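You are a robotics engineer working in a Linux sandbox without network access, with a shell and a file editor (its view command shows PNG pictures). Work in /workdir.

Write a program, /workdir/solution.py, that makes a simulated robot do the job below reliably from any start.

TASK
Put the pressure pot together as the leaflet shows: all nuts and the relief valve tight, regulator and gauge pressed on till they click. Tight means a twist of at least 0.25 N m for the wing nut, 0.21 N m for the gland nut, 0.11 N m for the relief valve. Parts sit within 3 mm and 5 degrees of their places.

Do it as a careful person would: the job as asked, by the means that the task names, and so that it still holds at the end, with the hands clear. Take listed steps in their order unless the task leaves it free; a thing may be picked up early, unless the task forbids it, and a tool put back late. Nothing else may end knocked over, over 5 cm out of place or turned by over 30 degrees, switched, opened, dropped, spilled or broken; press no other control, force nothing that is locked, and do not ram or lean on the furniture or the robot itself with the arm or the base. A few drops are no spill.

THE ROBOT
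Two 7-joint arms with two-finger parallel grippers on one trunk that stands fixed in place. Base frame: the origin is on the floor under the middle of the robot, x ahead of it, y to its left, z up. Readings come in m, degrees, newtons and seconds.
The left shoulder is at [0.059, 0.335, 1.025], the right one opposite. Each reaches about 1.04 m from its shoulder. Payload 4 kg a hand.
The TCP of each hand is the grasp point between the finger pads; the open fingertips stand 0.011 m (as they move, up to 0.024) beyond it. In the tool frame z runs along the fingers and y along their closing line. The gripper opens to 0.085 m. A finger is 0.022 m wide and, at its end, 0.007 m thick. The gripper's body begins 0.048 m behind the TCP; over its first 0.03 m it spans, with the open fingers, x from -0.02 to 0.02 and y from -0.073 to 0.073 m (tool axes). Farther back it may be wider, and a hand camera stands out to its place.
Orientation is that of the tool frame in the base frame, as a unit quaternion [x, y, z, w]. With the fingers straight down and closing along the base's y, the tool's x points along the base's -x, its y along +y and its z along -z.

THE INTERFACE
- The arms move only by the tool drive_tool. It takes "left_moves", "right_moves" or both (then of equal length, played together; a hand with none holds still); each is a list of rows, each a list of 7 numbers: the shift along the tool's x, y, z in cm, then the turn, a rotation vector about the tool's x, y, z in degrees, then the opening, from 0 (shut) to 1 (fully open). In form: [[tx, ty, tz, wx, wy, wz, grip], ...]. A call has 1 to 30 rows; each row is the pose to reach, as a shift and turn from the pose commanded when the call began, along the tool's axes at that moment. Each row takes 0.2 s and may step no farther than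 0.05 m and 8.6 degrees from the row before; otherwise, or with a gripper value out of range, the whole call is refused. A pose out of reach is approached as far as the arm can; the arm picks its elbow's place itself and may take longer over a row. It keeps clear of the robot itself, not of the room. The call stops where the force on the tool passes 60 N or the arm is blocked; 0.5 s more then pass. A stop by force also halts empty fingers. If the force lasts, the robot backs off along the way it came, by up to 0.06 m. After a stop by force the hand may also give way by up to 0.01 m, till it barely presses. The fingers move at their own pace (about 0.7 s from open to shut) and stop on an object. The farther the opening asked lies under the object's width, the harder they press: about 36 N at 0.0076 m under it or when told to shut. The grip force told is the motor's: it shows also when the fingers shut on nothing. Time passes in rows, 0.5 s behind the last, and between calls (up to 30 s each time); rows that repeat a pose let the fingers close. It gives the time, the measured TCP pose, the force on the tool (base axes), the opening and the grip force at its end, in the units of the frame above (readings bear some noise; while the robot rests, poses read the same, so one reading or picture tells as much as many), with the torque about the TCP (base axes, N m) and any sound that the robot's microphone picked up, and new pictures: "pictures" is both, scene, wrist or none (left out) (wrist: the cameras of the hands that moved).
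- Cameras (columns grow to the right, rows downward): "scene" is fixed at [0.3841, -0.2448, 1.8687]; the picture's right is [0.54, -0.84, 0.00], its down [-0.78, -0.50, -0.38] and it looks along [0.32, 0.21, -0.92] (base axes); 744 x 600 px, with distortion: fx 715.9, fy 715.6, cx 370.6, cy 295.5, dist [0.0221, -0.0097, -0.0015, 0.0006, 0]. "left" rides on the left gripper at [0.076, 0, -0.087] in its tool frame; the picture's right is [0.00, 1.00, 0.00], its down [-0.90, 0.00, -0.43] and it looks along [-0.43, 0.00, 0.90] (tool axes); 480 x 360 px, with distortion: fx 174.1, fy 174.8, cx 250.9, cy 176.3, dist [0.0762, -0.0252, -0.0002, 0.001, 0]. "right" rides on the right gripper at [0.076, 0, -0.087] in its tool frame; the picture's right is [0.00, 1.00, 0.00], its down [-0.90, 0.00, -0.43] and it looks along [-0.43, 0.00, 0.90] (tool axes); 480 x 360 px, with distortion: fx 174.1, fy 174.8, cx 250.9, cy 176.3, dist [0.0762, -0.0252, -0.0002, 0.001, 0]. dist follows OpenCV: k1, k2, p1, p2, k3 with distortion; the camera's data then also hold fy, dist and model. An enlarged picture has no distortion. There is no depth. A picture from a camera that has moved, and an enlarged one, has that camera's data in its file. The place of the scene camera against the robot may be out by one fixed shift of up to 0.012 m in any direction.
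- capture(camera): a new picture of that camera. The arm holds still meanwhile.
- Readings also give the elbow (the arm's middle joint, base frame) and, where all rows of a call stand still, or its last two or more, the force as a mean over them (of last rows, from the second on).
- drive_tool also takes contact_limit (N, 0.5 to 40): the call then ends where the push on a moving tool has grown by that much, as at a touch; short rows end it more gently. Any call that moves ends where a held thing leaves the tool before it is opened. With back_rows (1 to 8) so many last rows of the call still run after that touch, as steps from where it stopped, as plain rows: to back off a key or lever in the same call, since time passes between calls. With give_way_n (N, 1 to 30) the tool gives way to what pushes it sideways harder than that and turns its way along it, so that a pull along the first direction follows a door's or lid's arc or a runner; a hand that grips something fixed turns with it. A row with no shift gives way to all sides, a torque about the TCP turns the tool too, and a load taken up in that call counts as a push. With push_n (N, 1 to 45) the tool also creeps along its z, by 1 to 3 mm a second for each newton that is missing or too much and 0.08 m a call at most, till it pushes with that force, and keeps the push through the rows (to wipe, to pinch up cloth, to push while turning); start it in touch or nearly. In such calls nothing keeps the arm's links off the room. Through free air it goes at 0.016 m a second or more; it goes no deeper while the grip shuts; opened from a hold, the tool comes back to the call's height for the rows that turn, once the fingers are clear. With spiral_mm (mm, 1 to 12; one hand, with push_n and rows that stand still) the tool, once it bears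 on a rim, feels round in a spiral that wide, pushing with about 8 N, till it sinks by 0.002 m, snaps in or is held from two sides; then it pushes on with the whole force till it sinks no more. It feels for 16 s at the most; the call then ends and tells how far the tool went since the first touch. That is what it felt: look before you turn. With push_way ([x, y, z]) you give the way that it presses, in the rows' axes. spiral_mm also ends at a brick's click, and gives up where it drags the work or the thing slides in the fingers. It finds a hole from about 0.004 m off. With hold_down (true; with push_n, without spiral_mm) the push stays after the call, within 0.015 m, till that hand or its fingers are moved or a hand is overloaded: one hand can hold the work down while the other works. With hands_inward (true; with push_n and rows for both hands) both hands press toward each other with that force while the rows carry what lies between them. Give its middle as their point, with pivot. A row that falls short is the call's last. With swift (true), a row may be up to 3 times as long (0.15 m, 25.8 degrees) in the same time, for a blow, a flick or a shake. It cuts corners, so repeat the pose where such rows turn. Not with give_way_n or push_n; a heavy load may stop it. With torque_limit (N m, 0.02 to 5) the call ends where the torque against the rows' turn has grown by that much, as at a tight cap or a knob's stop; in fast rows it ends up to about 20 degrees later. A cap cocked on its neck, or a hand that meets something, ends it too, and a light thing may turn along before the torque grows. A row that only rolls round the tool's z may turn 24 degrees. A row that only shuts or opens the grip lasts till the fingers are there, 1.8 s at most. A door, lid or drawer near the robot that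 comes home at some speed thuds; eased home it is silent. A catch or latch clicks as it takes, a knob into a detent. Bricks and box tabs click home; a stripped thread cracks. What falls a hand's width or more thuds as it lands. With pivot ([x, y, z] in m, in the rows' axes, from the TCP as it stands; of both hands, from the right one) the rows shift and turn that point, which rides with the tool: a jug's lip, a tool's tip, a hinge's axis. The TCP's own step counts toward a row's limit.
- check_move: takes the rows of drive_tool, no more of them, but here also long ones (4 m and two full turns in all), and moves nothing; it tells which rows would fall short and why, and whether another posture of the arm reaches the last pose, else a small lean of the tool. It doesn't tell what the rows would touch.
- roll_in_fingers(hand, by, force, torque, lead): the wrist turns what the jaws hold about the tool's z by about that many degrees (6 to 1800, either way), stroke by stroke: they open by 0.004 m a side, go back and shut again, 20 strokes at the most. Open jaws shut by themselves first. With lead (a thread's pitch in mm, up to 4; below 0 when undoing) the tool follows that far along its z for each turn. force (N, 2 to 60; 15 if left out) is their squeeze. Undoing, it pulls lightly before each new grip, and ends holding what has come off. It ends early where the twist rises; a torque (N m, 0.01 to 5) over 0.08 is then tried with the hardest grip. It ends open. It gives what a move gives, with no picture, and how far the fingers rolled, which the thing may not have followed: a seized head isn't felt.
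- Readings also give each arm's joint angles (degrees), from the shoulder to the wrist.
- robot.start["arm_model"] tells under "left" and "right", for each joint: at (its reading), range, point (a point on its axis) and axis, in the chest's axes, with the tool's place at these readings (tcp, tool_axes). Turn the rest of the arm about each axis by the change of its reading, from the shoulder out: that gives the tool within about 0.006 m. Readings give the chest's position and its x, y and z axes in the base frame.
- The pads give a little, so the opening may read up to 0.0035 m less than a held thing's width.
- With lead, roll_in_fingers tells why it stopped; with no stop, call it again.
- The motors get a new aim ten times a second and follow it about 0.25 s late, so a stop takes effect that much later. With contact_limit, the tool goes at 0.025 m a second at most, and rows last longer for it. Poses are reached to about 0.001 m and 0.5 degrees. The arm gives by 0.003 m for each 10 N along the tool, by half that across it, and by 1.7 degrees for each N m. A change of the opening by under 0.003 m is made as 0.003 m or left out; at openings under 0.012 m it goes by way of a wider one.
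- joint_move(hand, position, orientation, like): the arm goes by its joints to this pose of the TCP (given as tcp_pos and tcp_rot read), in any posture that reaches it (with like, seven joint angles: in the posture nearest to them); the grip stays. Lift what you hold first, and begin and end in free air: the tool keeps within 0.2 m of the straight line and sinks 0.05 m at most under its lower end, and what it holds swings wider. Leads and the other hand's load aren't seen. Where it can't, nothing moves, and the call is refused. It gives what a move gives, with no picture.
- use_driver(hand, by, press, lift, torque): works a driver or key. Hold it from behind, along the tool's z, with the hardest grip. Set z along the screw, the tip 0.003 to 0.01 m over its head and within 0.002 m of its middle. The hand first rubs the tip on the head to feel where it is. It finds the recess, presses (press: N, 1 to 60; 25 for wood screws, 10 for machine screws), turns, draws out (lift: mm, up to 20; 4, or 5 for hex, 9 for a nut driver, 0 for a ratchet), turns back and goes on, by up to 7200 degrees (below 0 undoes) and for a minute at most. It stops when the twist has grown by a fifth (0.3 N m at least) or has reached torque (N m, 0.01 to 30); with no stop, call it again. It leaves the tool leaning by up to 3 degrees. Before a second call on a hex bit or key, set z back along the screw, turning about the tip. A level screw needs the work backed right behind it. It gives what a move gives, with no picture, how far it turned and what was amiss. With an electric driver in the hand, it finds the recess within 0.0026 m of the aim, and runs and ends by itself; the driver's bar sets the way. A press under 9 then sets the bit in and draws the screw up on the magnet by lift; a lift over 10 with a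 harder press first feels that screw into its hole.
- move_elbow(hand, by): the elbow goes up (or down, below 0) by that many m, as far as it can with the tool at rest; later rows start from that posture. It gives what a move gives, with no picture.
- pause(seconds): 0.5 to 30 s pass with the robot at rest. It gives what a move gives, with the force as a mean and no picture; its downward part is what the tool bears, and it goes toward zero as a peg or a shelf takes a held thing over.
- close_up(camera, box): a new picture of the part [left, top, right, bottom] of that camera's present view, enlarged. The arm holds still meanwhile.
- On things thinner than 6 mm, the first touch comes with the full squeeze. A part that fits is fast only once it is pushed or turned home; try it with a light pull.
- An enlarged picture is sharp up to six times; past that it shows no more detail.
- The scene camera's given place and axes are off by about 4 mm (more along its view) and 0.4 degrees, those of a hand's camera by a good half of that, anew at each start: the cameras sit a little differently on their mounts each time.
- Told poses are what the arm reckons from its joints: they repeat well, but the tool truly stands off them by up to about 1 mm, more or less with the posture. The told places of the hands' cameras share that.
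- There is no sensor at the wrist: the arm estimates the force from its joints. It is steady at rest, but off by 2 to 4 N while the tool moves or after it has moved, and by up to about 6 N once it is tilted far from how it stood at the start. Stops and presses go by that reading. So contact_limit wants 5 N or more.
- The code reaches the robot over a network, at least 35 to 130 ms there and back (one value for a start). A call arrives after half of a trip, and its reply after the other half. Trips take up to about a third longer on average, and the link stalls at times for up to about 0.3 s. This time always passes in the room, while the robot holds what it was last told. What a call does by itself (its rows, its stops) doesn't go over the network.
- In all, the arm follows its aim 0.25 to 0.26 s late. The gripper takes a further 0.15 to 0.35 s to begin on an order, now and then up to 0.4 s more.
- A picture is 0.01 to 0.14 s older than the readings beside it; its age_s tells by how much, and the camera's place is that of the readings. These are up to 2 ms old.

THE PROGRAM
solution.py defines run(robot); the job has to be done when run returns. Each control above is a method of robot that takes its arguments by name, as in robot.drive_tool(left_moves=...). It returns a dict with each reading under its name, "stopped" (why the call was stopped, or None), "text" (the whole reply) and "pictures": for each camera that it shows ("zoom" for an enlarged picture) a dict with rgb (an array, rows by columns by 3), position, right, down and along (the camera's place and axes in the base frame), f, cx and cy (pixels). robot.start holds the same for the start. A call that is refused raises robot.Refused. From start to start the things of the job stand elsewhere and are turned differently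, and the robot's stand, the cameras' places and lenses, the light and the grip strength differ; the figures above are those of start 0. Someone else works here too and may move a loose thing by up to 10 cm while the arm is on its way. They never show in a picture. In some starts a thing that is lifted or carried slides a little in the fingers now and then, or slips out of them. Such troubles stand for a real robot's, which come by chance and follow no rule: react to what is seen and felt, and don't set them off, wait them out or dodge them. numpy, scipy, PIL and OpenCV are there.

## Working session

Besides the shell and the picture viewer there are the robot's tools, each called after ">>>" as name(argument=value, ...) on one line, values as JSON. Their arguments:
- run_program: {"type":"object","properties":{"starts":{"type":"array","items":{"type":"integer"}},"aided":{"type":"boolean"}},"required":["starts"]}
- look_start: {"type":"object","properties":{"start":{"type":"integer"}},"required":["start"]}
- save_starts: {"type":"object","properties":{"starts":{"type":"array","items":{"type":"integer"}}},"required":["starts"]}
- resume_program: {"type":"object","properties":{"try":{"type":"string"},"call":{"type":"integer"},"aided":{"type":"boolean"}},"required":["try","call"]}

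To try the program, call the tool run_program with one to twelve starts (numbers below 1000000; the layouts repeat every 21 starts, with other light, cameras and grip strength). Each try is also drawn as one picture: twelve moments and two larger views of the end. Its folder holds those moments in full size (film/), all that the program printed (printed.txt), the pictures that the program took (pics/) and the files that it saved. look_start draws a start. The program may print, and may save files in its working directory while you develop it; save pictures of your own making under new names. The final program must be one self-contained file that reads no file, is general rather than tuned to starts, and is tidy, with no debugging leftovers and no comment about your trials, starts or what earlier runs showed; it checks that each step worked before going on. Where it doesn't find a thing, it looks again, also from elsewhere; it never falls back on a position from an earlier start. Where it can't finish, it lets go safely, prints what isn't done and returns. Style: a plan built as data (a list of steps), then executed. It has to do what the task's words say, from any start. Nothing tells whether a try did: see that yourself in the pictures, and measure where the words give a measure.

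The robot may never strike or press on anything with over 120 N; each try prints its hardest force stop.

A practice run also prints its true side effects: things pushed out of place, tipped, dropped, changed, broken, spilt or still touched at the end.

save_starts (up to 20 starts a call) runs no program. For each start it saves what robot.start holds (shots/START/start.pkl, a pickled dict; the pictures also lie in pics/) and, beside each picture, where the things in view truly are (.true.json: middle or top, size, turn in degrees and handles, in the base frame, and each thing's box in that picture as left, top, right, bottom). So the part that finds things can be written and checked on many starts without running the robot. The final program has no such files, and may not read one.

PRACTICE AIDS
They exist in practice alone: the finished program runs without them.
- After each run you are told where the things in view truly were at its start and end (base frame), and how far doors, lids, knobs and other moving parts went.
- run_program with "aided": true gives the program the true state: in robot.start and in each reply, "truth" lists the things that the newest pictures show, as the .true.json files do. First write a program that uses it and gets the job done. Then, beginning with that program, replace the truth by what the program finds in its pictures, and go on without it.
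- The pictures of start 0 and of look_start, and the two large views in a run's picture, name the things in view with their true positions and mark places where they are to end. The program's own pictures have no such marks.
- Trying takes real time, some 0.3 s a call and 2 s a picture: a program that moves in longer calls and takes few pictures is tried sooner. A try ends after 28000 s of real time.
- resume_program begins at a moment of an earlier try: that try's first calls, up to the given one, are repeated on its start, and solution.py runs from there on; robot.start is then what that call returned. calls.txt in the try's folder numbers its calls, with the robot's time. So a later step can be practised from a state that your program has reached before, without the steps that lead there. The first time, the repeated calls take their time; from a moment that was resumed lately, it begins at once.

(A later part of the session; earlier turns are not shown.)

```bash
cd /workdir; cat src/10_head* src/20_shapes* src/30_vision*
```

```text
"""Puts the pressure pot together as its leaflet shows."""
import re
from contextlib import suppress
from dataclasses import dataclass, field
from functools import lru_cache
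from itertools import product

import cv2
import numpy as np
from scipy.ndimage import gaussian_filter1d, map_coordinates
from scipy.spatial.transform import Rotation

MM = 0.001
UP = np.array([0.0, 0.0, 1.0])
BALL = np.vstack([np.eye(3), -np.eye(3)])
BENCH = 0.74


# ---------------------------------------------------------------- poses

def unit(v):
    v = np.asarray(v, float)
    return v / np.maximum(np.linalg.norm(v, axis=-1, keepdims=True), 1e-12)


def turn(axis, degrees):
    return Rotation.from_rotvec(np.asarray(axis, float) * degrees, degrees=True).as_matrix()


def heading(v):
    return float(np.degrees(np.arctan2(v[1], v[0])))


def toward(degrees):
    return np.array([np.cos(np.radians(degrees)), np.sin(np.radians(degrees)), 0.0])


def wrap(degrees, period=360.0):
    return (degrees + period / 2) % period - period / 2


def flat(v):
    """The length of a vector as seen from above."""
    return float(np.hypot(v[0], v[1]))


def degrees_between(a, b):
    return float(np.degrees(np.arccos(np.clip(np.dot(a, b), -1, 1))))


class Pose:
    """A frame: its origin p and its axes R (columns)."""

    def __init__(self, p=(0, 0, 0), R=None):
        self.p = np.array(p, float)
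        self.R = np.eye(3) if R is None else np.array(R, float)

    @staticmethod
    def upright(p, yaw=0.0):
        return Pose(p, turn(UP, yaw))

    def __matmul__(self, other):
        return Pose(self(other.p), self.R @ other.R)

    def __call__(self, points):
        return np.asarray(points, float) @ self.R.T + self.p

    def inverse(self):
        return Pose(-self.R.T @ self.p, self.R.T)

    def shifted(self, by):
        return Pose(self.p + by, self.R)

    def at_height(self, z):
        return Pose([*self.p[:2], z], self.R)

    def turned(self, R):
        return Pose(self.p, R @ self.R)

    def swung(self, R, about):
        return Pose(R @ (self.p - about) + about, R @ self.R)

    def spun(self, degrees):
        """Turned about its own z."""
        return Pose(self.p, self.R @ turn(UP, degrees))

    @property
    def yaw(self):
        return heading(self.R[:, 0])

    @property
    def tilt(self):
        return degrees_between(self.R[:, 2], UP)

# ---------------------------------------------------------------- what the parts look like
# Sizes are in mm, from the middle of a part's underside. An edge has a look: the cue (a colour
# measure) that steps across it, and whether that is higher or lower inside. It may show only on
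# the side of the part that is near the camera, or only on the far one.

LIGHTER, DARKER, RED, NOT_RED, BLUE, BRASS = (0, 1), (0, -1), (1, 1), (1, -1), (2, 1), (3, 1)
ANY = (-1, 0)
ALL, NEAR, FAR = 0, 1, -1


def edge_rows(points, along, outward, look, side):
    return np.column_stack([points * MM, unit(along), unit(outward), np.tile([*look, side], (len(points), 1))])


def ring(z, r, look, side=ALL, at=(0, 0), n=None):
    n = n or int(np.clip(5 * r, 24, 120))
    a = (np.arange(n) + 0.5) * 2 * np.pi / n
    out = np.column_stack([np.cos(a), np.sin(a), 0 * a])
    return edge_rows(out * r + [*at, z], np.cross(UP, out), out, look, side)


def line(a, b, outward, look, side=ALL, n=6):
    a, b = np.array(a, float), np.array(b, float)
    points = a + (b - a) * ((np.arange(n) + 0.5) / n)[:, None]
    return edge_rows(points, np.tile(b - a, (n, 1)), np.tile(outward, (n, 1)), look, side)


def drum(z0, z1, r, look, at=(0, 0)):
    """The outline of an upright cylinder."""
    return np.vstack([ring(z1, r, look, FAR, at), ring(z0, r, look, NEAR, at)])


def hexagon(z, r, look, side, at):
    corners = [toward(a) * r + [*at, z] for a in range(0, 420, 60)]
    return np.vstack([line(p + 0.1 * (q - p), q + 0.1 * (p - q), np.cross(q - p, UP), look, side, n=5)
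                      for p, q in zip(corners, corners[1:])])


def wings():
    corners = [(15, 4), (19, 14), (15, 19.7), (10, 18)]
    return np.vstack([line((x, s * r0, z0), (x, s * r1, z1), (x, 0, 0), ANY, n=5)
                      for s in (1, -1) for x in (2, -2) for (r0, z0), (r1, z1) in zip(corners, corners[1:])])


def raised(edges, z):
    return edges + np.eye(edges.shape[1])[2] * z * MM


@dataclass
class Shape:
    body: np.ndarray                     # edges that look the same however the part is turned
    solids: list                         # upright cylinders (x, y, r, z0, z1)
    marks: np.ndarray = None             # edges that tell how it is turned
    flanks: list = field(default_factory=list)   # (x, y, r, z0, z1, look): sides of cylinders
    period: float = 360.0
    sketch: np.ndarray = None            # edges to search by, where the body's are too fine for that

    def __post_init__(self):
        self.solids = np.array(self.solids, float).reshape(-1, 5) * MM
        self.radius = float(max(np.hypot(x, y) + r for x, y, r, _, _ in self.solids))
        self.height = float(self.solids[:, 4].max())

    @property
    def plain(self):
        """The same part as it looks from afar."""
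        return Shape(self.body if self.sketch is None else self.sketch, self.solids / MM)

    def near(self, at, radius):
        """The same part with only the marks round one spot."""
        return Shape(self.marks[np.hypot(*(self.marks[:, :2] / MM - at[:2]).T) < radius], self.solids / MM)


STUDS = [tuple(toward(a)[:2] * 83) for a in (0, 120, -120)]
PIN, VALVE_PORT, REGULATOR_PORT, GAUGE_PORT = (-86.4, 0), (-45, 0), (24, 38), (24, -38)
PORTS = {VALVE_PORT: (5, 23.5), REGULATOR_PORT: (5.7, 27), GAUGE_PORT: (4, 27)}      # radius and top
LID_SEAT = 104
NEEDLE, ACROSS_NEEDLE = toward(135), toward(225)
STUD_TIPS = [ring(125.5, 2.95, ANY, at=at) for at in STUDS]
FLANGE = ring(94.5, 95.7, LIGHTER, NEAR)
LID_MARKS = np.vstack([ring(6, 7.7, RED, at=PIN), ring(33.3, 5.3, DARKER), ring(34, 6.2, DARKER)]
                      + [hexagon(z, r, BRASS, side, at) for at in PORTS for z, r, side in ((14, 10.2, FAR), (6.2, 10, NEAR))]
                      + [ring(top, r - 1.1, ANY, at=at) for at, (r, top) in PORTS.items()])
LID_SOLIDS = [(0, 0, 95.2, 0, 6), (0, 0, 13, 6, 25), (0, 0, 10, 25, 33.3)] + [(*at, 9, 6, 14) for at in PORTS] \
    + [(*at, r, 14, top - 0.5) for at, (r, top) in PORTS.items()]
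POT_SOLIDS = [(0, 0, 65, 0, 94), (0, 0, 95, 94, 100), (*PIN, 3, 100, 111.3)] + [(*at, 4, 100, 123) for at in STUDS]

SHAPES = {
    "pot": Shape(
        np.vstack([ring(100, 95.05, LIGHTER, FAR, n=160), FLANGE]), POT_SOLIDS,
        np.vstack([drum(100, 111.3, 3, RED, PIN)] + STUD_TIPS), [(*PIN, 3, 101, 110.5, RED)]),
    "liner": Shape(
        np.vstack([ring(95, 61.1, LIGHTER, FAR), ring(95, 59.2, DARKER), ring(95, 61.1, ANY, NEAR)]),
        [(0, 0, 60.5, 0, 95)], sketch=drum(0.5, 95, 60.9, LIGHTER)),
    "gasket": Shape(
        np.vstack([drum(0.3, 3.7, 76.3, RED), ring(3.7, 66, NOT_RED, NEAR)]),
        [(*(toward(a)[:2] * 71), 5, 0, 4) for a in range(0, 360, 10)]),
    "lid": Shape(
        np.vstack([ring(6, 95.2, LIGHTER, FAR, n=160), ring(0.5, 95.7, LIGHTER, NEAR)]), LID_SOLIDS,
        np.vstack([LID_MARKS] + [ring(6, 4.5, DARKER, at=at) for at in STUDS])),
    "closed pot": Shape(
        np.vstack([ring(LID_SEAT + 6, 95.2, LIGHTER, n=160), FLANGE]),
        POT_SOLIDS + [(x, y, r, z0 + LID_SEAT, z1 + LID_SEAT) for x, y, r, z0, z1 in LID_SOLIDS],
        np.vstack([raised(LID_MARKS, LID_SEAT)] + STUD_TIPS)),
    "washer": Shape(
        np.vstack([drum(0.3, 3.4, 10.93, DARKER), ring(4, 10.4, LIGHTER), ring(4, 4.95, DARKER),
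                   ring(3.4, 4.38, LIGHTER, NEAR)]), [(0, 0, 11, 0, 4)],
        sketch=np.vstack([drum(0.3, 3.4, 10.93, ANY), ring(3.4, 4.38, ANY)])),
    "wing nut": Shape(
        np.vstack([ring(10.3, 4.31, DARKER, n=48), ring(11, 7.9, ANY)]),
        [(0, 0, 8.5, 0, 10.4)] + [(0, y, 2.2, 4, 19) for y in (-17, -14, -11, 11, 14, 17)],
        wings(), period=180.0),
    "tube": Shape(
        np.vstack([ring(152, 2.93, DARKER, n=36), ring(152, 4.5, LIGHTER, n=36), ring(150.1, 5.96, ANY, FAR),
                   ring(126.2, 8.8, ANY), ring(121.8, 8.6, ANY, NEAR), ring(0.3, 5, ANY, NEAR)]),
        [(0, 0, 5, 0, 122), (0, 0, 8.8, 122, 126), (0, 0, 6, 126, 150.5), (0, 0, 4.5, 150.5, 152)],
        flanks=[(0, 0, 6, 130, 149, ANY), (0, 0, 5, 3, 115, ANY)]),
    "gland nut": Shape(
        np.vstack([ring(15.3, 7.15, DARKER, n=48), ring(15.3, 14.93, ANY),
                   ring(15.1, 15.3, BRASS, FAR), ring(0.6, 15.5, BRASS, NEAR)]), [(0, 0, 15.5, 0, 15.3)]),
    "valve": Shape(
        np.vstack([ring(33.9, 7.54, RED, FAR), ring(26.6, 6.7, RED, NEAR), ring(22, 9.92, BRASS, FAR),
                   ring(0.7, 10, BRASS, NEAR)]),
        [(0, 0, 10, 0, 22), (0, 0, 7.5, 27, 34), (0, 0, 6, 22, 36)],
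        flanks=[(0, 0, 10, 2, 21, BRASS), (0, 0, 7.5, 28, 33, RED)]),
    "regulator": Shape(
        np.vstack([ring(58, 11, LIGHTER), ring(55.6, 13.2, BLUE, FAR), ring(40.5, 13.9, BLUE, NEAR),
                   ring(18.8, 14.87, DARKER, NEAR)]),
        [(0, 0, 11, 0, 18), (0, 0, 15, 18, 39), (0, 0, 13.3, 39, 56), (0, 0, 11, 56, 58), (0, 23, 4, 24, 32)],
        np.vstack([line((x, 18, 28), (x, 27, 28), (x, 0, 0), ANY, n=10) for x in (4.4, -4.4)]
                  + [line((-3, 28, 29), (3, 28, 29), (0, 1, 0), ANY, n=4)]),
        [(0, 0, 14, 42, 54, BLUE), (0, 0, 15, 20, 37, DARKER)]),
    "gauge": Shape(
        np.vstack([ring(37.3, 17.97, LIGHTER), drum(20, 36, 20.4, DARKER)]),
        [(0, 0, 11, 0, 19), (0, 0, 20.5, 19, 36)],
        np.vstack([line(NEEDLE * 3 + side * 0.45 + UP * 37.3, NEEDLE * 13 + side * 0.45 + UP * 37.3, side, DARKER, n=14)
                   for side in (ACROSS_NEEDLE, -ACROSS_NEEDLE)])),
}


# ---------------------------------------------------------------- finding parts in pictures

def place_of_camera(picture):
    u, _, vt = np.linalg.svd(np.array([picture[k] for k in ("right", "down", "along")]))
    return Pose(picture["position"], (u @ vt).T)


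class View:
    """A picture from a camera at the place `told`, which `mount` corrects (shift, turn; own axes).
    `hidden(points, eye)` tells which points something covers."""

    def __init__(self, picture, told, mount, hidden):
        self.told = told
        self.remount(mount)
        self.f = np.array([picture["f"], picture.get("fy", picture["f"])])
        self.centre = np.array([picture["cx"], picture["cy"]])
        self.dist = picture.get("dist")
        self.hidden = hidden
        self.rgb = picture["rgb"]
        r, g, b = np.moveaxis(self.rgb.astype(np.float32), 2, 0)
        self.cues = [np.log(r + g + b + 40) / 2, (r - g) / (r + g + 30), (b - r) / (b + r + 30), (g - b) / (g + b + 30)]
        self.size = np.array(r.shape[::-1])

    def pictures_of(self, cue):
        return [self.cues[0], self.cues[1], self.cues[3]] if cue == ANY[0] else [self.cues[int(cue)]]

    def remount(self, mount):
        self.mount = mount
        self.camera = self.told @ Pose(mount[:3], Rotation.from_rotvec(mount[3:]).as_matrix())
        self.eye = self.camera.p

    def project(self, points):
        q = (points - self.eye) @ self.camera.R
        xy = q[..., :2] / np.maximum(q[..., 2:], 1e-3)
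        if self.dist is not None:
            k1, k2, p1, p2, _ = self.dist
            x, y = xy[..., 0], xy[..., 1]
            rr = np.minimum(x * x + y * y, 3.5)
            radial = 1 + k1 * rr + k2 * rr * rr
            xy = np.stack([x * radial + 2 * p1 * x * y + p2 * (rr + 2 * x * x),
                           y * radial + p1 * (rr + 2 * y * y) + 2 * p2 * x * y], -1)
        return xy * self.f + self.centre

    def shows(self, points, margin=3):
        uv = self.project(points)
        return np.all((uv > margin) & (uv < self.size - 1 - margin), -1)

    def pixel(self, point):
        """The width of a pixel at that point."""
        return float((point - self.eye) @ self.camera.R[:, 2] / self.f[0])


def behind(solids, points, eye, slack):
    """Which points are covered by upright cylinders, grown by `slack`."""
    x, y, r, z0, z1 = solids.T[:, :, None]
    ray = eye - points
    rise = np.where(np.abs(ray[:, 2]) < 1e-9, 1e-9, ray[:, 2])
    a, b = (z0 - slack - points[:, 2]) / rise, (z1 + slack - points[:, 2]) / rise
    first, last = np.maximum(np.minimum(a, b), 0), np.minimum(np.maximum(a, b), 1)
    dx, dy = points[:, 0] - x, points[:, 1] - y
    t = np.clip(-(dx * ray[:, 0] + dy * ray[:, 1]) / (ray[:, 0] ** 2 + ray[:, 1] ** 2 + 1e-12), first, last)
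    return np.any((first < last) & (np.hypot(dx + t * ray[:, 0], dy + t * ray[:, 1]) < r + slack), 0)


def facing(edges, solids, eye):
    """Those edges that a part shows to an eye, both in the part's own frame."""
    toward_eye = np.sum(unit(eye - edges[:, :3]) * edges[:, 6:9], 1)
    edges = edges[(edges[:, 11] == ALL) | (edges[:, 11] * toward_eye > 0)]
    return edges[~behind(solids, edges[:, :3], eye, -0.7 * MM)]


def all_edges(shape, eye):
    rows = [shape.body] + ([] if shape.marks is None else [shape.marks])
    for x, y, r, z0, z1, look in shape.flanks:
        sight = (eye / MM - [x, y, 0]) * [1, 1, 0]
        for s in (1, -1) if flat(sight) > 2 * r else ():
            out = toward(heading(sight) + s * np.degrees(np.arccos(r / flat(sight))))
            rows.append(line(out * r + [x, y, z0], out * r + [x, y, z1], out, look, n=int(4 + (z1 - z0) / 3)))
    return np.vstack(rows)


def seen_edges(view, shape, pose):
    """The edges of a part at that pose that lie in the picture and aren't covered."""
    eye = pose.inverse()(view.eye)
    edges = facing(all_edges(shape, eye), shape.solids, eye)
    points = pose(edges[:, :3])
    return edges[view.shows(points) & ~view.hidden(points, view.eye)]


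def steps_across(view, edges, pose, reach):
    """How sharply each edge's cue steps, up to `reach` pixels to both sides of where it should lie.
    Gives the pixels, their normals, the offsets tried and the steps (edges by offsets)."""
    uv = view.project(pose(edges[:, :3]))
    along = unit(view.project(pose(edges[:, :3] + 1e-4 * edges[:, 3:6])) - uv)
    normal = along[:, ::-1] * [1, -1]
    normal *= np.sign(np.sum(normal * (view.project(pose(edges[:, :3] + 1e-4 * edges[:, 6:9])) - uv), 1))[:, None]
    offsets = np.arange(-np.ceil(reach) - 3, np.ceil(reach) + 3.1, 0.5)
    at = uv[:, None, None] + offsets[:, None, None] * normal[:, None, None] \
        + np.array([-1.5, 0, 1.5])[:, None] * along[:, None, None]
    step = np.zeros((len(edges), len(offsets)))
    for cue in np.unique(edges[:, 9]):
        own = edges[:, 9] == cue
        profiles = [map_coordinates(picture, [at[own, ..., 1], at[own, ..., 0]], order=1, mode="nearest").mean(2)
                    for picture in view.pictures_of(cue)]
        steps = -2 * gaussian_filter1d(np.array(profiles), 1.5, axis=2, order=1)
        step[own] = np.linalg.norm(steps, axis=0) if cue == ANY[0] else steps[0] * edges[own, 10:11]
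    return uv, normal, offsets[5:-5], step[:, 5:-5]


FAINT = 0.012        # the step per pixel of a cue below which an edge hardly counts


def scan(view, shape, middle, radius, count=1):
    """The likeliest places of an upright part within `radius` of `middle`, as (score, position)."""
    step = max(view.pixel(middle + UP * shape.height), radius / 150, shape.radius / 60)
    edges = facing(shape.plain.body, shape.solids, view.eye - middle)
    n, rim = int(np.ceil(radius / step)), int(shape.radius / step) + 3
    span = np.arange(-n - rim, n + rim + 1) * step
    ground = np.stack([*np.meshgrid(span, span), np.zeros((len(span),) * 2)], -1) + middle
    blur = max(0.6, 0.5 * step / view.pixel(middle))
    total, shown = np.zeros((2, 2 * n + 1, 2 * n + 1), np.float32)
    for z, cue in {(e[2], e[9]) for e in edges}:
        level = ground + UP * z
        uv = view.project(level).astype(np.float32)
        coarse = level[::4, ::4]
        covered = view.hidden(coarse.reshape(-1, 3), view.eye).reshape(coarse.shape[:2])
        valid = view.shows(level) & ~np.kron(covered, np.ones((4, 4), bool))[:len(span), :len(span)]
        plans = [cv2.remap(cv2.GaussianBlur(picture, (0, 0), blur), uv[..., 0], uv[..., 1], cv2.INTER_LINEAR,
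                           borderMode=cv2.BORDER_REPLICATE) for picture in view.pictures_of(cue)]
        gx, gy = (np.array([cv2.Sobel(plan, -1, *way) / -8 for plan in plans]) for way in ((1, 0), (0, 1)))
        weight = valid / (np.sum(gx * gx + gy * gy, 0) + FAINT ** 2)
        if cue == ANY[0]:
            a, b = np.sum(gx * gx - gy * gy, 0) * weight, np.sum(2 * gx * gy, 0) * weight
        else:
            a, b = gx[0] * np.sqrt(weight), gy[0] * np.sqrt(weight)
        for x, y, _, _, _, _, nx, ny, _, _, sign, _ in edges[(edges[:, 2] == z) & (edges[:, 9] == cue)].tolist():
            col, row = round(x / step) + rim, round(y / step) + rim
            window = np.s_[row:row + 2 * n + 1, col:col + 2 * n + 1]
            if sign:
                match = a[window] * nx + b[window] * ny
                total += match * np.abs(match) * sign
            else:
                total += a[window] * (nx * nx - ny * ny) + b[window] * (2 * nx * ny)
            shown += valid[window]
    score = total / np.maximum(shown, 0.45 * max(len(edges), 1))
    found = []
    for _ in range(count):
        row, col = np.unravel_index(np.argmax(score), score.shape)
        found.append((float(score[row, col]), ground[row + rim, col + rim].copy()))
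        cv2.circle(score, (int(col), int(row)), int(shape.radius / step), -1, -1)
    return found


def likeliest(view, shape, poses, slack=1.5):
    """The one of these poses that the picture bears out best. Edges that it hides count as open."""
    def support(pose):
        edges, share = seen_edges(view, shape, pose), 0.0
        if len(edges):
            _, _, offsets, step = steps_across(view, edges, pose, slack)
            step = np.maximum((step * np.exp(-0.25 * (offsets / slack) ** 2)).max(1), 0)
            share = np.sum(step / (step + 3 * FAINT) - 0.25)
        return share
    return max(poses, key=support)


def find_yaw(view, shape, pose, within=180.0):
    """That pose, turned about the part's axis as the picture has it."""
    if shape.marks is None:
        return pose
    step = np.clip(np.degrees(1.5 * view.pixel(pose.p) / np.hypot(*shape.marks[:, :2].T).max()), 1, 3)
    angles = np.arange(0, min(within, shape.period / 2) + step / 2, step)
    stout = shape.solids / MM + np.outer(np.hypot(*shape.solids[:, :2].T) == 0, (0, 0, 2, 0, 0))
    return likeliest(view, Shape(shape.marks, stout), [pose.spun(s * a) for a in angles for s in (1, -1)])


@dataclass
class Sighting:
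    pose: Pose
    quality: float       # the share of the expected edges that lie where they should


def edge_misses(view, edges, pose, reach, axes):
    """For each edge: how far (pixels) the picture has it off; how that changes as the part moves
    along and about `axes` and the camera on its mount; how clear it is; and a pixel's width."""
    points = pose(edges[:, :3])
    pixel = view.pixel(points.mean(0))
    pixels = max(2.0, reach / pixel)
    uv, normal, offsets, step = steps_across(view, edges, pose, pixels)
    crest = (step[:, 1:-1] >= step[:, :-2]) & (step[:, 1:-1] > step[:, 2:])
    i = 1 + np.argmax(step[:, 1:-1] * crest * np.exp(-0.5 * (offsets[1:-1] / pixels) ** 2), 1)
    k = np.arange(len(i))
    a, b, c = step[k, i - 1], step[k, i], step[k, i + 1]
    miss = offsets[i] + 0.25 * np.clip((a - c) / np.minimum(a - 2 * b + c, -1e-9), -1, 1)
    b = np.maximum(b, 0) * crest[k, i - 1]
    pull = np.stack([np.sum((view.project(points + 1e-6 * e) - uv) * normal, 1) / 1e-6 for e in np.eye(3)], 1)
    slopes = np.hstack([pull @ axes, np.cross(points - pose.p, pull) @ axes,
                        -pull @ view.camera.R, -np.cross(points - view.eye, pull) @ view.camera.R])
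    return miss, slopes, b * b / (b * b + FAINT ** 2), np.full(len(b), pixel)


def fit(views, shape, pose, play, axes=np.eye(3), reach=3 * MM, mount_play=None):
    """Refines a pose on the part's edges. `play` tells how far it may be off along and about
    `axes` (m and radians; 0 holds it). With `mount_play` it refines the views' mount as well."""
    play = np.r_[play, mount_play or np.zeros(6)]
    x, now, mount0 = np.zeros(12), pose, views[0].mount
    for share in (1, 0.7, 0.45, 0.3, 0.15, 0.1):
        seen = [(view, seen_edges(view, shape, now)) for view in views]
        count = sum(len(edges) for _, edges in seen)
        if count < 15:
            return Sighting(pose, 0.0)
        miss, slopes, clear, pixel = map(np.concatenate, zip(*(
            edge_misses(view, edges, now, share * reach, axes) for view, edges in seen if len(edges))))
        spread = np.maximum(0.7, max(0.15 * MM, 0.3 * share * reach) / pixel)
        slopes, left = slopes * play, miss
        for _ in range(4):
            weight = 0.16 * clear / (spread ** 2 + left ** 2)
            stiffness = slopes.T @ (slopes * weight[:, None]) + np.eye(12)
            dx = np.linalg.solve(stiffness, slopes.T @ (weight * miss) - x)
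            left = miss - slopes @ dx
        x = x + dx
        shift, swing, mount = np.split(x * play, (3, 6))
        now = Pose(pose.p + axes @ shift, Rotation.from_rotvec(axes @ swing).as_matrix() @ pose.R)
        for view in views if mount_play else []:
            view.remount(mount0 + mount)
    return Sighting(now, float(np.sum(clear * np.exp(-0.125 * (left / np.minimum(spread, 1.2)) ** 2)) / max(count, 30)))
```

```bash
cd /workdir; cat src/40_hand* src/50_plan* src/60_bench*
```

```text
# ---------------------------------------------------------------- the hands

SHOULDERS = {"left": np.array([0.059, 0.335, 1.025]), "right": np.array([0.059, -0.335, 1.025])}
WRIST, ARM = 0.3095, 0.733            # from the TCP back to the wrist; from the shoulder to the wrist at most
FULL = 0.085
POINTING_DOWN = np.diag([-1.0, 1.0, -1.0])
FINGERTIPS = np.array([0.011, 0.0075, 0.0])      # a corner of the shut fingers' tips
AROUND = np.array([toward(a) for a in range(0, 360, 30)])
CAMERA = Pose((0.076, 0, -0.087), [[0, -0.902, -0.431], [1, 0, 0], [0, -0.431, 0.902]])


def tool_axes(yaw, lean=0.0):
    """Fingers down, the camera trailing the heading `yaw`; with `lean` they point ahead along it."""
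    return turn(UP, yaw) @ turn((0, 1, 0), -lean) @ POINTING_DOWN


def tip_length(gap):
    """How far the fingertips stand beyond the TCP."""
    return np.sqrt(0.0568 ** 2 - (gap / 2 - 0.00535) ** 2) - 0.032


def hand_boxes(gap):
    """The hand as boxes (low corner, high corner) in the tool's frame."""
    g, t = gap / 2 / MM, tip_length(gap) / MM
    wide = 66 + g / 4.5
    side = [(-11, g, t - 38, 11, g + 7.5, t), (-11, g, t - 40, 11, g + 14, t - 6),
            (-15, g, t - 56, 15, g + 31, t - 40), (-19, 0, t - 72, 19, (g + 31 + wide) / 2, t - 56),
            (-20, 0, -95, 20, wide, t - 72)]
    boxes = side + [(x0, -y1, z0, x1, -y0, z1) for x0, y0, z0, x1, y1, z1 in side]
    boxes += [(-38, -38, -260, 38, 38, -99), (-55, -17, -122, -30, 17, -82), (64, -15, -117, 99, 15, -82),
              (35, -47, -175, 80, 47, -130)]
    return np.array(boxes).reshape(-1, 2, 3) * MM


@lru_cache
def hand_points(gap):
    """Points all over the hand, in the tool's frame."""
    points = []
    for low, high in hand_boxes(gap):
        pitch = 0.007 if high[2] > -0.09 else 0.016
        grid = np.stack(np.meshgrid(*[np.linspace(a, b, 2 + int((b - a) / pitch)) for a, b in zip(low, high)]), -1)
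        grid = grid.reshape(-1, 3)
        points.append(grid[np.any(np.isclose(grid, low) | np.isclose(grid, high), 1)])
    return np.vstack(points)


def behind_boxes(boxes, points, eye):
    ray = eye - points
    ray = np.where(np.abs(ray) < 1e-9, 1e-9, ray)
    a, b = (boxes[:, None, 0] - points) / ray, (boxes[:, None, 1] - points) / ray
    return np.any(np.maximum(np.minimum(a, b).max(2), 0) < np.minimum(np.maximum(a, b).min(2), 1), 0)


def reach_left(side, tool):
    """How much farther the arm could stretch at this pose."""
    return ARM - np.linalg.norm(tool((0, 0, -WRIST)) - SHOULDERS[side])


def swing_and_twist(R):
    """Splits tool axes into a lean (rotation vector) and the heading before it."""
    axis = np.cross(-UP, R[:, 2])
    swing = unit(axis) * np.arctan2(np.linalg.norm(axis), -R[2, 2])
    return swing, heading(-(Rotation.from_rotvec(-swing).as_matrix() @ R)[:, 0])


def bearing(side, point):
    return heading(point - SHOULDERS[side])


def spin(side, tool):
    """The wrist's roll, 0 to 360. Its last joint ends near 0, where the camera faces the shoulder."""
    return (swing_and_twist(tool.R)[1] - bearing(side, tool((0, 0, -WRIST)))) % 360


def spin_left(side, tool):
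    """How far the wrist could roll on, the shorter way, in degrees."""
    return 152 - abs(spin(side, tool) - 180)


def outline(shape, pose, margin=0.0):
    """Points round a part, for a picture to take in."""
    return pose(np.vstack([AROUND * (r + margin) + [x, y, z] for x, y, r, z0, z1 in shape.solids for z in (z0, z1)]))


class Trouble(Exception):
    """A step didn't go as it should."""


@dataclass
class Load:
    part: "Part"
    pose: Pose           # in the tool's frame
    gap: float           # of the fingers as they took it
    quality: float = 0   # of its last sighting in the fingers


class Hand:
    def __init__(self, robot, side):
        self.robot, self.side = robot, side
        self.reply = robot.start
        self.opening = FULL
        self.aim, self.landings = self.pose, 3      # where the present command brings the tool
        self.at_rest, self.landed = True, False
        self.lens = robot.start["pictures"][side]
        self.camera = self.pose.inverse() @ place_of_camera(self.lens)
        self.mount = np.zeros(6)
        self.load = None

    def read(self, name):
        return np.array(self.reply[f"{self.side}_{name}"])

    @property
    def pose(self):
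        return Pose(self.read("tcp_pos"), Rotation.from_quat(self.read("tcp_rot")).as_matrix())

    @property
    def gap(self):
        return float(self.read("finger_gap"))

    @property
    def heard_click(self):
        return bool(re.search(r"heard:.*(snap|click)", self.reply["text"]))

    @property
    def lost_load(self):
        return self.load is not None and self.gap < self.opening + 0.8 * MM

    def drive(self, poses, held=False, **options):
        """One call through these poses of the tool; True if nothing stopped it. A tool that is `held`
        by the work stands off its command, so its readings then say nothing about that."""
        rows = [[*(100 * step.p), *Rotation.from_matrix(step.R).as_rotvec(degrees=True), self.opening / FULL]
                for step in (self.aim.inverse() @ pose for pose in poses)]
        try:
            self.reply = self.robot.drive_tool(**{f"{self.side}_moves": np.array(rows).tolist()}, **options)
        except self.robot.Refused as refusal:
            raise Trouble(f"a move was refused: {refusal}") from refusal
        going = not self.reply["stopped"]
        self.at_rest, self.landed = False, going and not held
        self.aim, self.landings = (poses[-1], self.landings) if going else (self.pose, 0)
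        if self.landed and self.astray:
            self.rest()
        return going

    @property
    def astray(self):
        off = self.aim.inverse() @ self.pose
        return np.linalg.norm(off.p) > 1.6 * MM or Rotation.from_matrix(off.R).magnitude() > 0.012

    def rest(self):
        """Lets the arm come to rest, and learns from where it lands what its command amounts to."""
        if not self.at_rest:
            self.reply, self.at_rest = self.robot.pause(seconds=0.5), True
            if self.landed:
                self.landings = 1 if self.astray else min(self.landings + 1, 4)
                off = self.aim.inverse() @ self.pose
                self.aim @= Pose(off.p / self.landings,
                                 Rotation.from_rotvec(Rotation.from_matrix(off.R).as_rotvec() / self.landings).as_matrix())

    def path(self, goal, pace):
        """Poses on the straight way to `goal`, rolling the way round that the wrist allows."""
        start = self.aim
        (swing0, yaw0), (swing1, yaw1) = swing_and_twist(start.R), swing_and_twist(goal.R)
        spin0 = 180 + self.read("joint angles")[6] * (1 if self.side == "right" else -1)
        spin0 += wrap(spin(self.side, start) - spin0)
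        roll = wrap(yaw1 - yaw0)
        if abs(roll) > 12:
            roll += 360 * round((spin(self.side, goal) - spin0 - roll) / 360)
        angle = abs(roll) + np.degrees(np.linalg.norm(swing1 - swing0))
        rows = max(np.linalg.norm(goal.p - start.p) / pace, angle / 8)
        t = np.linspace(0, 1, int(np.ceil(max(rows, 1))) + 1)[1:]
        if rows > 2:
            t = np.r_[t[0] / 3, t[:-1], 1 - t[0] / 3, 1]
        return [Pose(start.p + s * (goal.p - start.p),
                     Rotation.from_rotvec(swing0 + s * (swing1 - swing0)).as_matrix() @ tool_axes(yaw0 + s * roll))
                for s in t]

    def follow(self, poses, **options):
        return all(self.drive(poses[i:i + 21], **options) for i in range(0, len(poses), 21))

    def move(self, goal, pace=0.035, **options):
        """Goes straight to `goal`, `pace` m a row; True if nothing stopped it."""
        return self.follow(self.path(goal, pace), **options)

    def go(self, goal, pace=0.035):
        """A move through free air."""
        if not self.move(goal, pace):
            self.check_hold()
            raise Trouble("the hand was stopped on its way")

    def check_hold(self):
        if self.lost_load:
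            raise Trouble(f"the {self.load.part.kind} slipped out of the fingers")

    def shift(self, by, **options):
        return self.move(self.aim.shifted(by), **options)

    def set_fingers(self, opening):
        self.opening = min(opening, FULL)
        self.drive([self.aim], held=True)

    def touch(self, goal, force=7):
        """Feels its way to `goal`, and eases off where something holds it up."""
        if self.drive(self.path(goal, 0.035), held=True, contact_limit=force) and self.pose.p[2] > goal.p[2] + 1.5 * MM:
            self.drive([goal.at_height(self.pose.p[2] - 0.5 * MM)], held=True)

    def twist(self, axis, degrees, pitch=0.0, **options):
        """Turns clockwise about an upright axis, sinking along a thread of that pitch. Gives how far it came."""
        start = self.aim
        poses = [start.swung(turn(UP, -angle), axis).shifted(-UP * pitch * angle / 360)
                 for angle in np.linspace(0, degrees, int(np.ceil(abs(degrees) / 8)) + 1)[1:]]
        return degrees if self.drive(poses, held=True, **options) else (start.yaw - self.aim.yaw + 20) % 360 - 20

    def cover(self, with_load):
        """A test for what the fingers and their load now hide."""
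        back, load = self.pose.inverse(), self.load if with_load else None
        boxes = hand_boxes(self.gap)[:10] + np.array([-1, 1])[:, None] * 1.2 * MM

        def hidden(points, eye):
            points, eye = back(points), back(eye)
            covered = behind_boxes(boxes, points, eye)
            if load:
                inside = load.pose.inverse()
                covered |= behind(load.part.shape.solids, inside(points), inside(eye), 1.5 * MM)
            return covered
        return hidden

    def look(self, points, others, past_load=True):
        """An enlarged picture that takes in these points. `others` tests for what other things hide."""
        self.rest()
        camera, fingers = self.pose @ self.camera, self.cover(past_load)
        q = camera.inverse()(points)
        size = np.array(self.lens["rgb"].shape[1::-1])
        uv = np.clip(q[:, :2] / np.maximum(q[:, 2:], 0.01) * self.lens["f"] + [self.lens["cx"], self.lens["cy"]], 0, size)
        half = size / 2 * np.clip(np.max((np.ptp(uv, axis=0) + 12) / size), 1 / 6, 0.98)
        middle = np.clip((uv.min(0) + uv.max(0)) / 2, half, size - half)
        box = [int(round(c)) for c in (*(middle - half), *(middle + half))]
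        picture = self.robot.close_up(camera=self.side, box=box)["pictures"]["zoom"]
        return View(picture, camera, self.mount, lambda at, eye: fingers(at, eye) | others(at, eye))

# ---------------------------------------------------------------- the plan

@dataclass(frozen=True)
class Grip:
    """How a part is taken. Lengths are in mm."""
    width: float                 # between the pads
    tips: float                  # the fingertips' height above the part's underside
    room: float = 5              # beside each pad on the way down
    squeeze: float = 99          # how far under its width the fingers are told to go
    wall: float = 0              # the radius of the wall, for a ring or a cup that is taken by it
    yaws: tuple = None           # the tool's headings on the part that suit; any if None
    leans: tuple = (0, 10, 20, 30, 40, 50)
    pegged: bool = False         # whether it waits on a peg, and is better set down on the bare bench


@dataclass(frozen=True)
class Thread:
    pitch: float                 # mm
    stroke: float                # degrees
    step: float                  # degrees between two looks, near the end
    swing: float                 # mm: how wide the fingers open to go back
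    free: float                  # the turns that it takes at least
    most: float                  # and at most, till it is tight
    winged: bool = False         # once it is tight, wings force the fingers apart; else the fingers slip on it


@dataclass(frozen=True)
class Step:
    """One part to fit. Lengths are in mm in the pot's frame, heights those of the part's underside."""
    kind: str
    way: str                     # the Job method that fits it
    at: tuple                    # where it sits
    mouth: float                 # the height at which it meets what guides it
    short: float = 0             # how far above its seat it is let go, or comes to rest by itself
    keyed: bool = False          # whether it has to face as the pot does
    thread: Thread = None


GRIPS = {
    "liner": Grip(3, 73, room=12, wall=60),
    "gasket": Grip(10.5, -1, room=7, squeeze=6, wall=71),
    "lid": Grip(26, 8),
    "washer": Grip(22, -1.5, squeeze=4),
    "wing nut": Grip(17, 3.5, yaws=(90, 270), leans=(0,)),
    "tube": Grip(12, 130, room=7),
    "gland nut": Grip(31, 4, leans=(0,), pegged=True),
    "valve": Grip(20, 12, leans=(0,), pegged=True),
    "regulator": Grip(30, 22, yaws=(60, 75, 90, 105, 120, 240, 255, 270, 285, 300), pegged=True),
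    "gauge": Grip(41, 22, pegged=True),
}
WING_THREAD = Thread(pitch=1.25, stroke=180, step=15, swing=46, free=6.0, most=8.2, winged=True)
GLAND_THREAD = Thread(pitch=1.5, stroke=180, step=20, swing=38, free=2.75, most=4.4)
VALVE_THREAD = Thread(pitch=1.5, stroke=90, step=30, swing=26, free=3.75, most=5.3)
SAFE_TWIST = 0.45                # N m: more than any thread needs
SEATED = 3.2 * MM                # a part that is seen no higher than this over its seat is down on it

PLAN = [
    Step("liner", "drop_in", (0, 0, 5), mouth=102, short=25),
    Step("gasket", "lay_round", (0, 0, 100), mouth=104, short=2.8),
    Step("lid", "set_down", (0, 0, LID_SEAT), mouth=125.5, keyed=True),
    *[Step("washer", "drop_in", (*at, 110), mouth=125.5, short=2.5) for at in STUDS],
    *[Step("wing nut", "screw_on", (*at, 113.6), mouth=125.5, short=8.6, thread=WING_THREAD) for at in STUDS],
    Step("tube", "set_down", (0, 0, 16), mouth=138),
    Step("gland nut", "screw_on", (0, 0, 131), mouth=168, short=4.6, thread=GLAND_THREAD),
    Step("valve", "screw_on", (*VALVE_PORT, 118), mouth=127.5, short=6, thread=VALVE_THREAD),
    Step("gauge", "press_on", (*GAUGE_PORT, 118), mouth=131, short=2, keyed=True),
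    Step("regulator", "press_on", (*REGULATOR_PORT, 118), mouth=131, short=2, keyed=True),
]


# ---------------------------------------------------------------- what stands on the bench

FRONT = 0.495                                        # the bench's edge
LEVELS = {"pot": (0,), "closed pot": (0,), "liner": (0,), "lid": (0,), "gasket": (12, 0), "washer": (16, 8, 0)}
ON_BOARD = (8, 0)                                    # mm over the bench at which the parts can rest


@dataclass(eq=False)
class Part:
    kind: str
    pose: Pose = None            # where it was last seen
    missing: bool = True         # whether it has to be looked for
    home: Pose = None            # where it stood at first
    seat: Pose = None            # where it sits in the pot's frame, once it is fitted

    @property
    def shape(self):
        return SHAPES[self.kind]

    @property
    def big(self):
        return self.shape.radius > 0.05

    @property
    def levels(self):
        return BENCH + np.array(LEVELS.get(self.kind, ON_BOARD)) * MM


def cylinders(shape, pose):
    """Upright cylinders (x, y, r, z0, z1) that hold a part at that pose."""
    x, y, r, z0, z1 = shape.solids.T
    low, high = pose(np.column_stack([x, y, z0])), pose(np.column_stack([x, y, z1]))
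    rim = r * np.sin(np.radians(pose.tilt))
    return np.column_stack([(low + high)[:, :2] / 2, r + np.hypot(*(high - low)[:, :2].T) / 2,
                            np.minimum(low[:, 2], high[:, 2]) - rim, np.maximum(low[:, 2], high[:, 2]) + rim])


def clearance(points, obstacles):
    """The least distance from these points to upright cylinders; below 0 inside."""
    middle = points.mean(0)
    near = np.hypot(*(obstacles[:, :2] - middle[:2]).T) - obstacles[:, 2] < np.ptp(points[:, :2], axis=0).max() + 0.03
    if not near.any():
        return 0.03
    x, y, r, z0, z1 = obstacles[near].T[:, :, None]
    side = np.hypot(points[:, 0] - x, points[:, 1] - y) - r
    ends = np.maximum(z0 - points[:, 2], points[:, 2] - z1)
    return float(min(0.03, np.where((side > 0) & (ends > 0), np.hypot(side, ends), np.maximum(side, ends)).min()))


def grasp_on(grip, yaw, lean, side=1):
    """The tool's pose in the frame of a part that it grips."""
    R = tool_axes(yaw, lean)
    depth = 7.0 if lean else 2.0                     # of the pad's point that comes to lie on the part's axis
    height = grip.tips + 11 * np.sin(np.radians(abs(lean))) + depth * np.cos(np.radians(lean))
    return Pose((UP * height + R[:, 1] * side * grip.wall) * MM - R[:, 2] * (tip_length(grip.width * MM) - depth * MM), R)


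class Bench:
    """Where the things are, and where the hands have room among them."""

    def __init__(self):
        self.pot = Part("pot")
        self.parts = [Part(step.kind) for step in PLAN]
        self.stands = np.zeros((0, 5))               # what holds the tube
        self.boards = np.zeros((0, 5))               # what the other parts wait on

    def note_homes(self):
        for part in self.parts:
            part.home = part.pose
        self.stands = np.array([[*part.home.p[:2], 0.035, 0, BENCH + 0.045] for part in self.parts if part.kind == "tube"])
        self.boards = np.array([[*part.home.p[:2], part.shape.radius + 0.035, 0, BENCH + 0.022]
                                for part in self.parts if part.levels[0] > BENCH])

    def place_of(self, part):
        return self.pot.pose @ part.seat if part.seat else part.pose

    def solids(self, *but, sure=False):
        """All things but these, as upright cylinders; if `sure`, only those whose place is known."""
        things = [part for part in [self.pot] + self.parts if part not in but and self.place_of(part)
                  and not (sure and (self.pot if part.seat else part).missing)]
        return np.vstack([np.zeros((0, 5))] + [cylinders(part.shape, self.place_of(part)) for part in things])

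    def obstacles(self, but=None):
        """Everything but one part, as cylinders that reach down to the bench."""
        return np.vstack([self.stands, self.solids(but)]) * [1, 1, 1, 0, 1]

    def cover(self, *but):
        """A test for what all things but these hide."""
        solids = self.solids(*but, sure=True)
        return lambda points, eye: behind(solids, points + 2.5 * MM * unit(eye - points), eye, 0.5 * MM)

    def viewer(self, part):
        """A test for the share of a part that shows to the camera of a tool."""
        hidden = self.cover(part)
        points = self.place_of(part)(AROUND * part.shape.radius + UP * part.shape.height / 2)
        return lambda tool: 1 - hidden(points, (tool @ CAMERA).p).mean()

    def vantages(self, side, part, tool, overhead):
        """That pose of a tool at several rolls, those first that show the part best, if asked from `overhead`."""
        shows = self.viewer(part)
        tools = [tool] + [tool.spun(roll) for roll in (45, -45, 90, -90, 135, -135, 180)]
        if overhead:
            tools = [tool.shifted((self.place_of(part).p - (tool @ CAMERA).p) * [1, 1, 0]) for tool in tools]
            tools = [tool.at_height(max(tool.p[2], self.safe_height(tool, tool))) for tool in tools]
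        return sorted(tools, key=lambda tool: -min(shows(tool), 0.9) * (min(spin_left(side, tool), reach_left(side, tool)) > 0))

    def free_spot(self, side):
        """A place on the bare bench that this hand reaches."""
        taken = np.vstack([self.obstacles(), self.boards])
        spots = [np.array([x, y, BENCH]) for x in np.arange(FRONT + 0.06, 0.8, 0.01) for y in np.arange(-0.5, 0.5, 0.01)]
        return max(spots, key=lambda spot: min(
            (np.hypot(*(taken[:, :2] - spot[:2]).T) - taken[:, 2] - 0.5 * (taken[:, 4] - BENCH)).min(),
            0.07, 5 * reach_left(side, Pose(spot + UP * 0.22, POINTING_DOWN))) - 0.03 * flat(spot - self.pot.pose.p))

    def room_round(self, points, but):
        """How far these points keep from the other things on their way down."""
        obstacles = self.obstacles(but)
        return clearance(points, obstacles[obstacles[:, 4] > points[:, 2].min() + 0.5 * MM])

    def room_for(self, tool, gap, but):
        return self.room_round(tool(hand_points(gap)), but)

    def safe_height(self, start, goal, load=None):
        """The TCP's height at which the hand and its load clear all things between two poses."""
        below, around = 0.03, 0.105
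        if load:
            shape = load.part.shape
            below = max(below, *(end.p[2] - cylinders(shape, end @ load.pose)[:, 3].min() for end in (start, goal)))
            around = max(around, flat(goal.R @ load.pose.p) + shape.radius + 0.02)
        things = self.obstacles(load and load.part)
        way = start.p[:2] + np.linspace(0, 1, 20)[:, None] * (goal.p - start.p)[:2]
        near = np.linalg.norm(way[:, None] - things[:, :2], axis=2).min(0) < things[:, 2] + around
        return max([BENCH + 0.045, *things[near, 4]]) + below + (0.03 if load and load.part.big else 0.018)

    def relief(self, but, margin):
        """The height of all things but one, grown by a margin all round, as a function of points."""
        def cell(points):
            return np.clip(np.rint((points[..., :2] + (0, 1)) / 0.004), 0, 499).astype(int)
        heights = np.full((500, 500), BENCH, np.float32)
        for thing in sorted(np.vstack([self.obstacles(but), self.boards]), key=lambda thing: thing[4]):
            cv2.circle(heights, cell(thing)[::-1].tolist(), int((thing[2] + margin) / 0.004) + 1, float(thing[4]), -1)
        return lambda points: heights[tuple(cell(points).T)] + margin

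    def way_in(self, hand, goal):
        """Where, beside the pot and well away from the bench's edge, a hand can bring its load
        while keeping it low; None if that isn't lower than `goal`."""
        load, pot = hand.load, self.pot.pose.p
        relief = self.relief(load.part, 0.022 if load.part.big else 0.012)
        body = np.vstack([hand_points(round(load.gap, 3))[::2], outline(load.part.shape, load.pose)])
        way, options = np.sign(hand.aim(load.pose.p)[1] - pot[1]), [(goal.p[2], None)]
        for azimuth, distance in product((40, 55, 70, 90), (0.125, 0.15, 0.175)):
            spot = pot + toward(way * azimuth) * (distance + load.part.shape.radius)
            via = goal.shifted(spot - goal(load.pose.p)).at_height(goal.p[2])
            if min(reach_left(hand.side, via), spin_left(hand.side, via)) > 0 and spot[0] < 0.76:
                passing = (tool.at_height(0)(body) for tool in [hand.aim] + hand.path(via.at_height(hand.aim.p[2]), 0.02))
                z = max(hand.aim.p[2], *((relief(points) - points[:, 2]).max() for points in passing))
                options.append((z + 0.1 * distance + 0.3 * max(FRONT + 0.19 - spot[0], 0), via.at_height(z)))
        return min(options, key=lambda option: option[0])[1]

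    def spot_margin(self, spot, wanted):
        """How well the pot would stand there: in reach of upright hands, and clear of the other things."""
        pot = Pose(spot, self.pot.pose.R)
        way = self.pot.pose.p + np.linspace(0.25, 1, 7)[:, None] * (spot - self.pot.pose.p)
        margins = [spot[0] - FRONT - 0.06]
        for step, part in zip(PLAN, self.parts):
            if not part.seat and part.pose:
                room = part.shape.radius + (0.095 if part.shape.height > 0.08 else 0.07)
                room = max(room, 0.118 if step.thread or part is wanted else 0.1)
                margins.append(np.hypot(*(way - part.pose.p)[:, :2].T).min() - room)
            if not part.seat and part.pose and step.thread:
                tools = [Pose(p, POINTING_DOWN) for p in (pot(np.array([*step.at[:2], step.mouth + 50]) * MM), part.pose.p + UP * 0.15)]
                margins.append(max(min(reach_left(side, tool) for tool in tools) for side in SHOULDERS))
        return min(margins)

    def best_spot(self, wanted=None):
        """The place for the pot that leaves most to spare, above all round a `wanted` part."""
        spots = [np.array([x, y, BENCH]) for x in np.arange(FRONT + 0.06, 0.66, 0.005) for y in np.arange(-0.12, 0.12, 0.004)]
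        return max(spots, key=lambda spot: min(self.spot_margin(spot, wanted), 0.02) - 0.05 * abs(spot[1]) + 0.01 * spot[0])

    def ease(self, side, load, goal):
        """How well a hand can set its load down at that pose."""
        tool = goal @ load.pose.inverse()
        room = self.room_for(tool, round(load.gap + 0.012, 3), load.part)
        margin = min(reach_left(side, tool.shifted(UP * 0.08)), spin_left(side, tool) * MM, room, 0.006)
        return margin - 1e-5 * abs(spin(side, tool) - 180)

    def best_seat(self, step, side, load):
        """The pose at its seat (in the pot's frame) that suits the hand best, and the room that leaves."""
        grip, thread, options = GRIPS[step.kind], step.thread, []
        half = thread.stroke / 2 if thread else 0
        gap = (thread.swing if thread else grip.width + 7) * MM
        for yaw in (0,) if step.keyed else range(0, 360, 15):
            seat = Pose.upright(np.array(step.at) * MM, yaw)
            tool = self.pot.pose @ seat @ load.pose.inverse()
            high = tool.shifted(UP * (step.mouth - step.at[2] + 30) * MM)
            margin = min(reach_left(side, high), (spin_left(side, tool) - half) * MM)
            if margin > 0:
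                low = tool.shifted(UP * (0 if thread else step.short) * MM)
                margin = min(margin, *(self.room_for(low.turned(turn(UP, a)), gap, load.part)
                                       for a in np.linspace(-half, half, 1 + int(half / 15))))
            options.append((min(margin, 0.006) - 1e-5 * abs(spin(side, tool) - 180), margin, seat.turned(turn(UP, half))))
        return max(options, key=lambda option: option[0])[1:]

    def best_grasp(self, step, part, failed):
        """The room left by the best way to take and fit a part, that hand, and its pose on the part.
        It shuns the tool axes that `failed`."""
        grip, shows, options = GRIPS[step.kind], self.viewer(part), []
        leans = sorted({sign * lean for lean in grip.leans for sign in (1, -1)})
        for side, yaw, lean, wall in product(SHOULDERS, grip.yaws or range(0, 360, 15), leans, (1, -1) if grip.wall else (1,)):
            load = Load(part, grasp_on(grip, yaw, lean, wall).inverse(), grip.width * MM)
            tool = part.pose @ load.pose.inverse()
            high = tool.at_height(self.safe_height(tool.at_height(0).shifted(self.pot.pose.p - tool.p), tool, load))
            reach = min(reach_left(side, high), reach_left(side, tool))
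            if reach > 0.002 and spin_left(side, tool) > 0:
                cost = abs(lean) + 0.3 * max(lean, 0) + 0.03 * abs(spin(side, tool) - 180) - 100 * min(reach, 0.02) \
                    + 60 * flat(part.pose.p - SHOULDERS[side]) - 25 * shows(tool) \
                    + 25 * sum(int(abs(along) > 0.85) + int(along > 0.85) for along in (R[:, 1] @ tool.R[:, 1] for R in failed))
                options.append((cost, side, load))
        best = (-1.0, None, None)
        for _, side, load in sorted(options, key=lambda option: option[0]):
            grasp = load.pose.inverse()
            margin = self.room_for(part.pose @ grasp, (grip.width + 2 * grip.room) * MM, part)
            if margin > best[0]:
                margin = min(margin, self.best_seat(step, side, load)[0])
            if margin > best[0] + 0.5 * MM:
                best = margin, side, grasp
            if margin > (0.5 if step.thread else 4) * MM:
                break
        top = outline(part.shape, part.pose.shifted(UP * 0.05))
        return min(best[0], self.room_round(top, part)), *best[1:]
```

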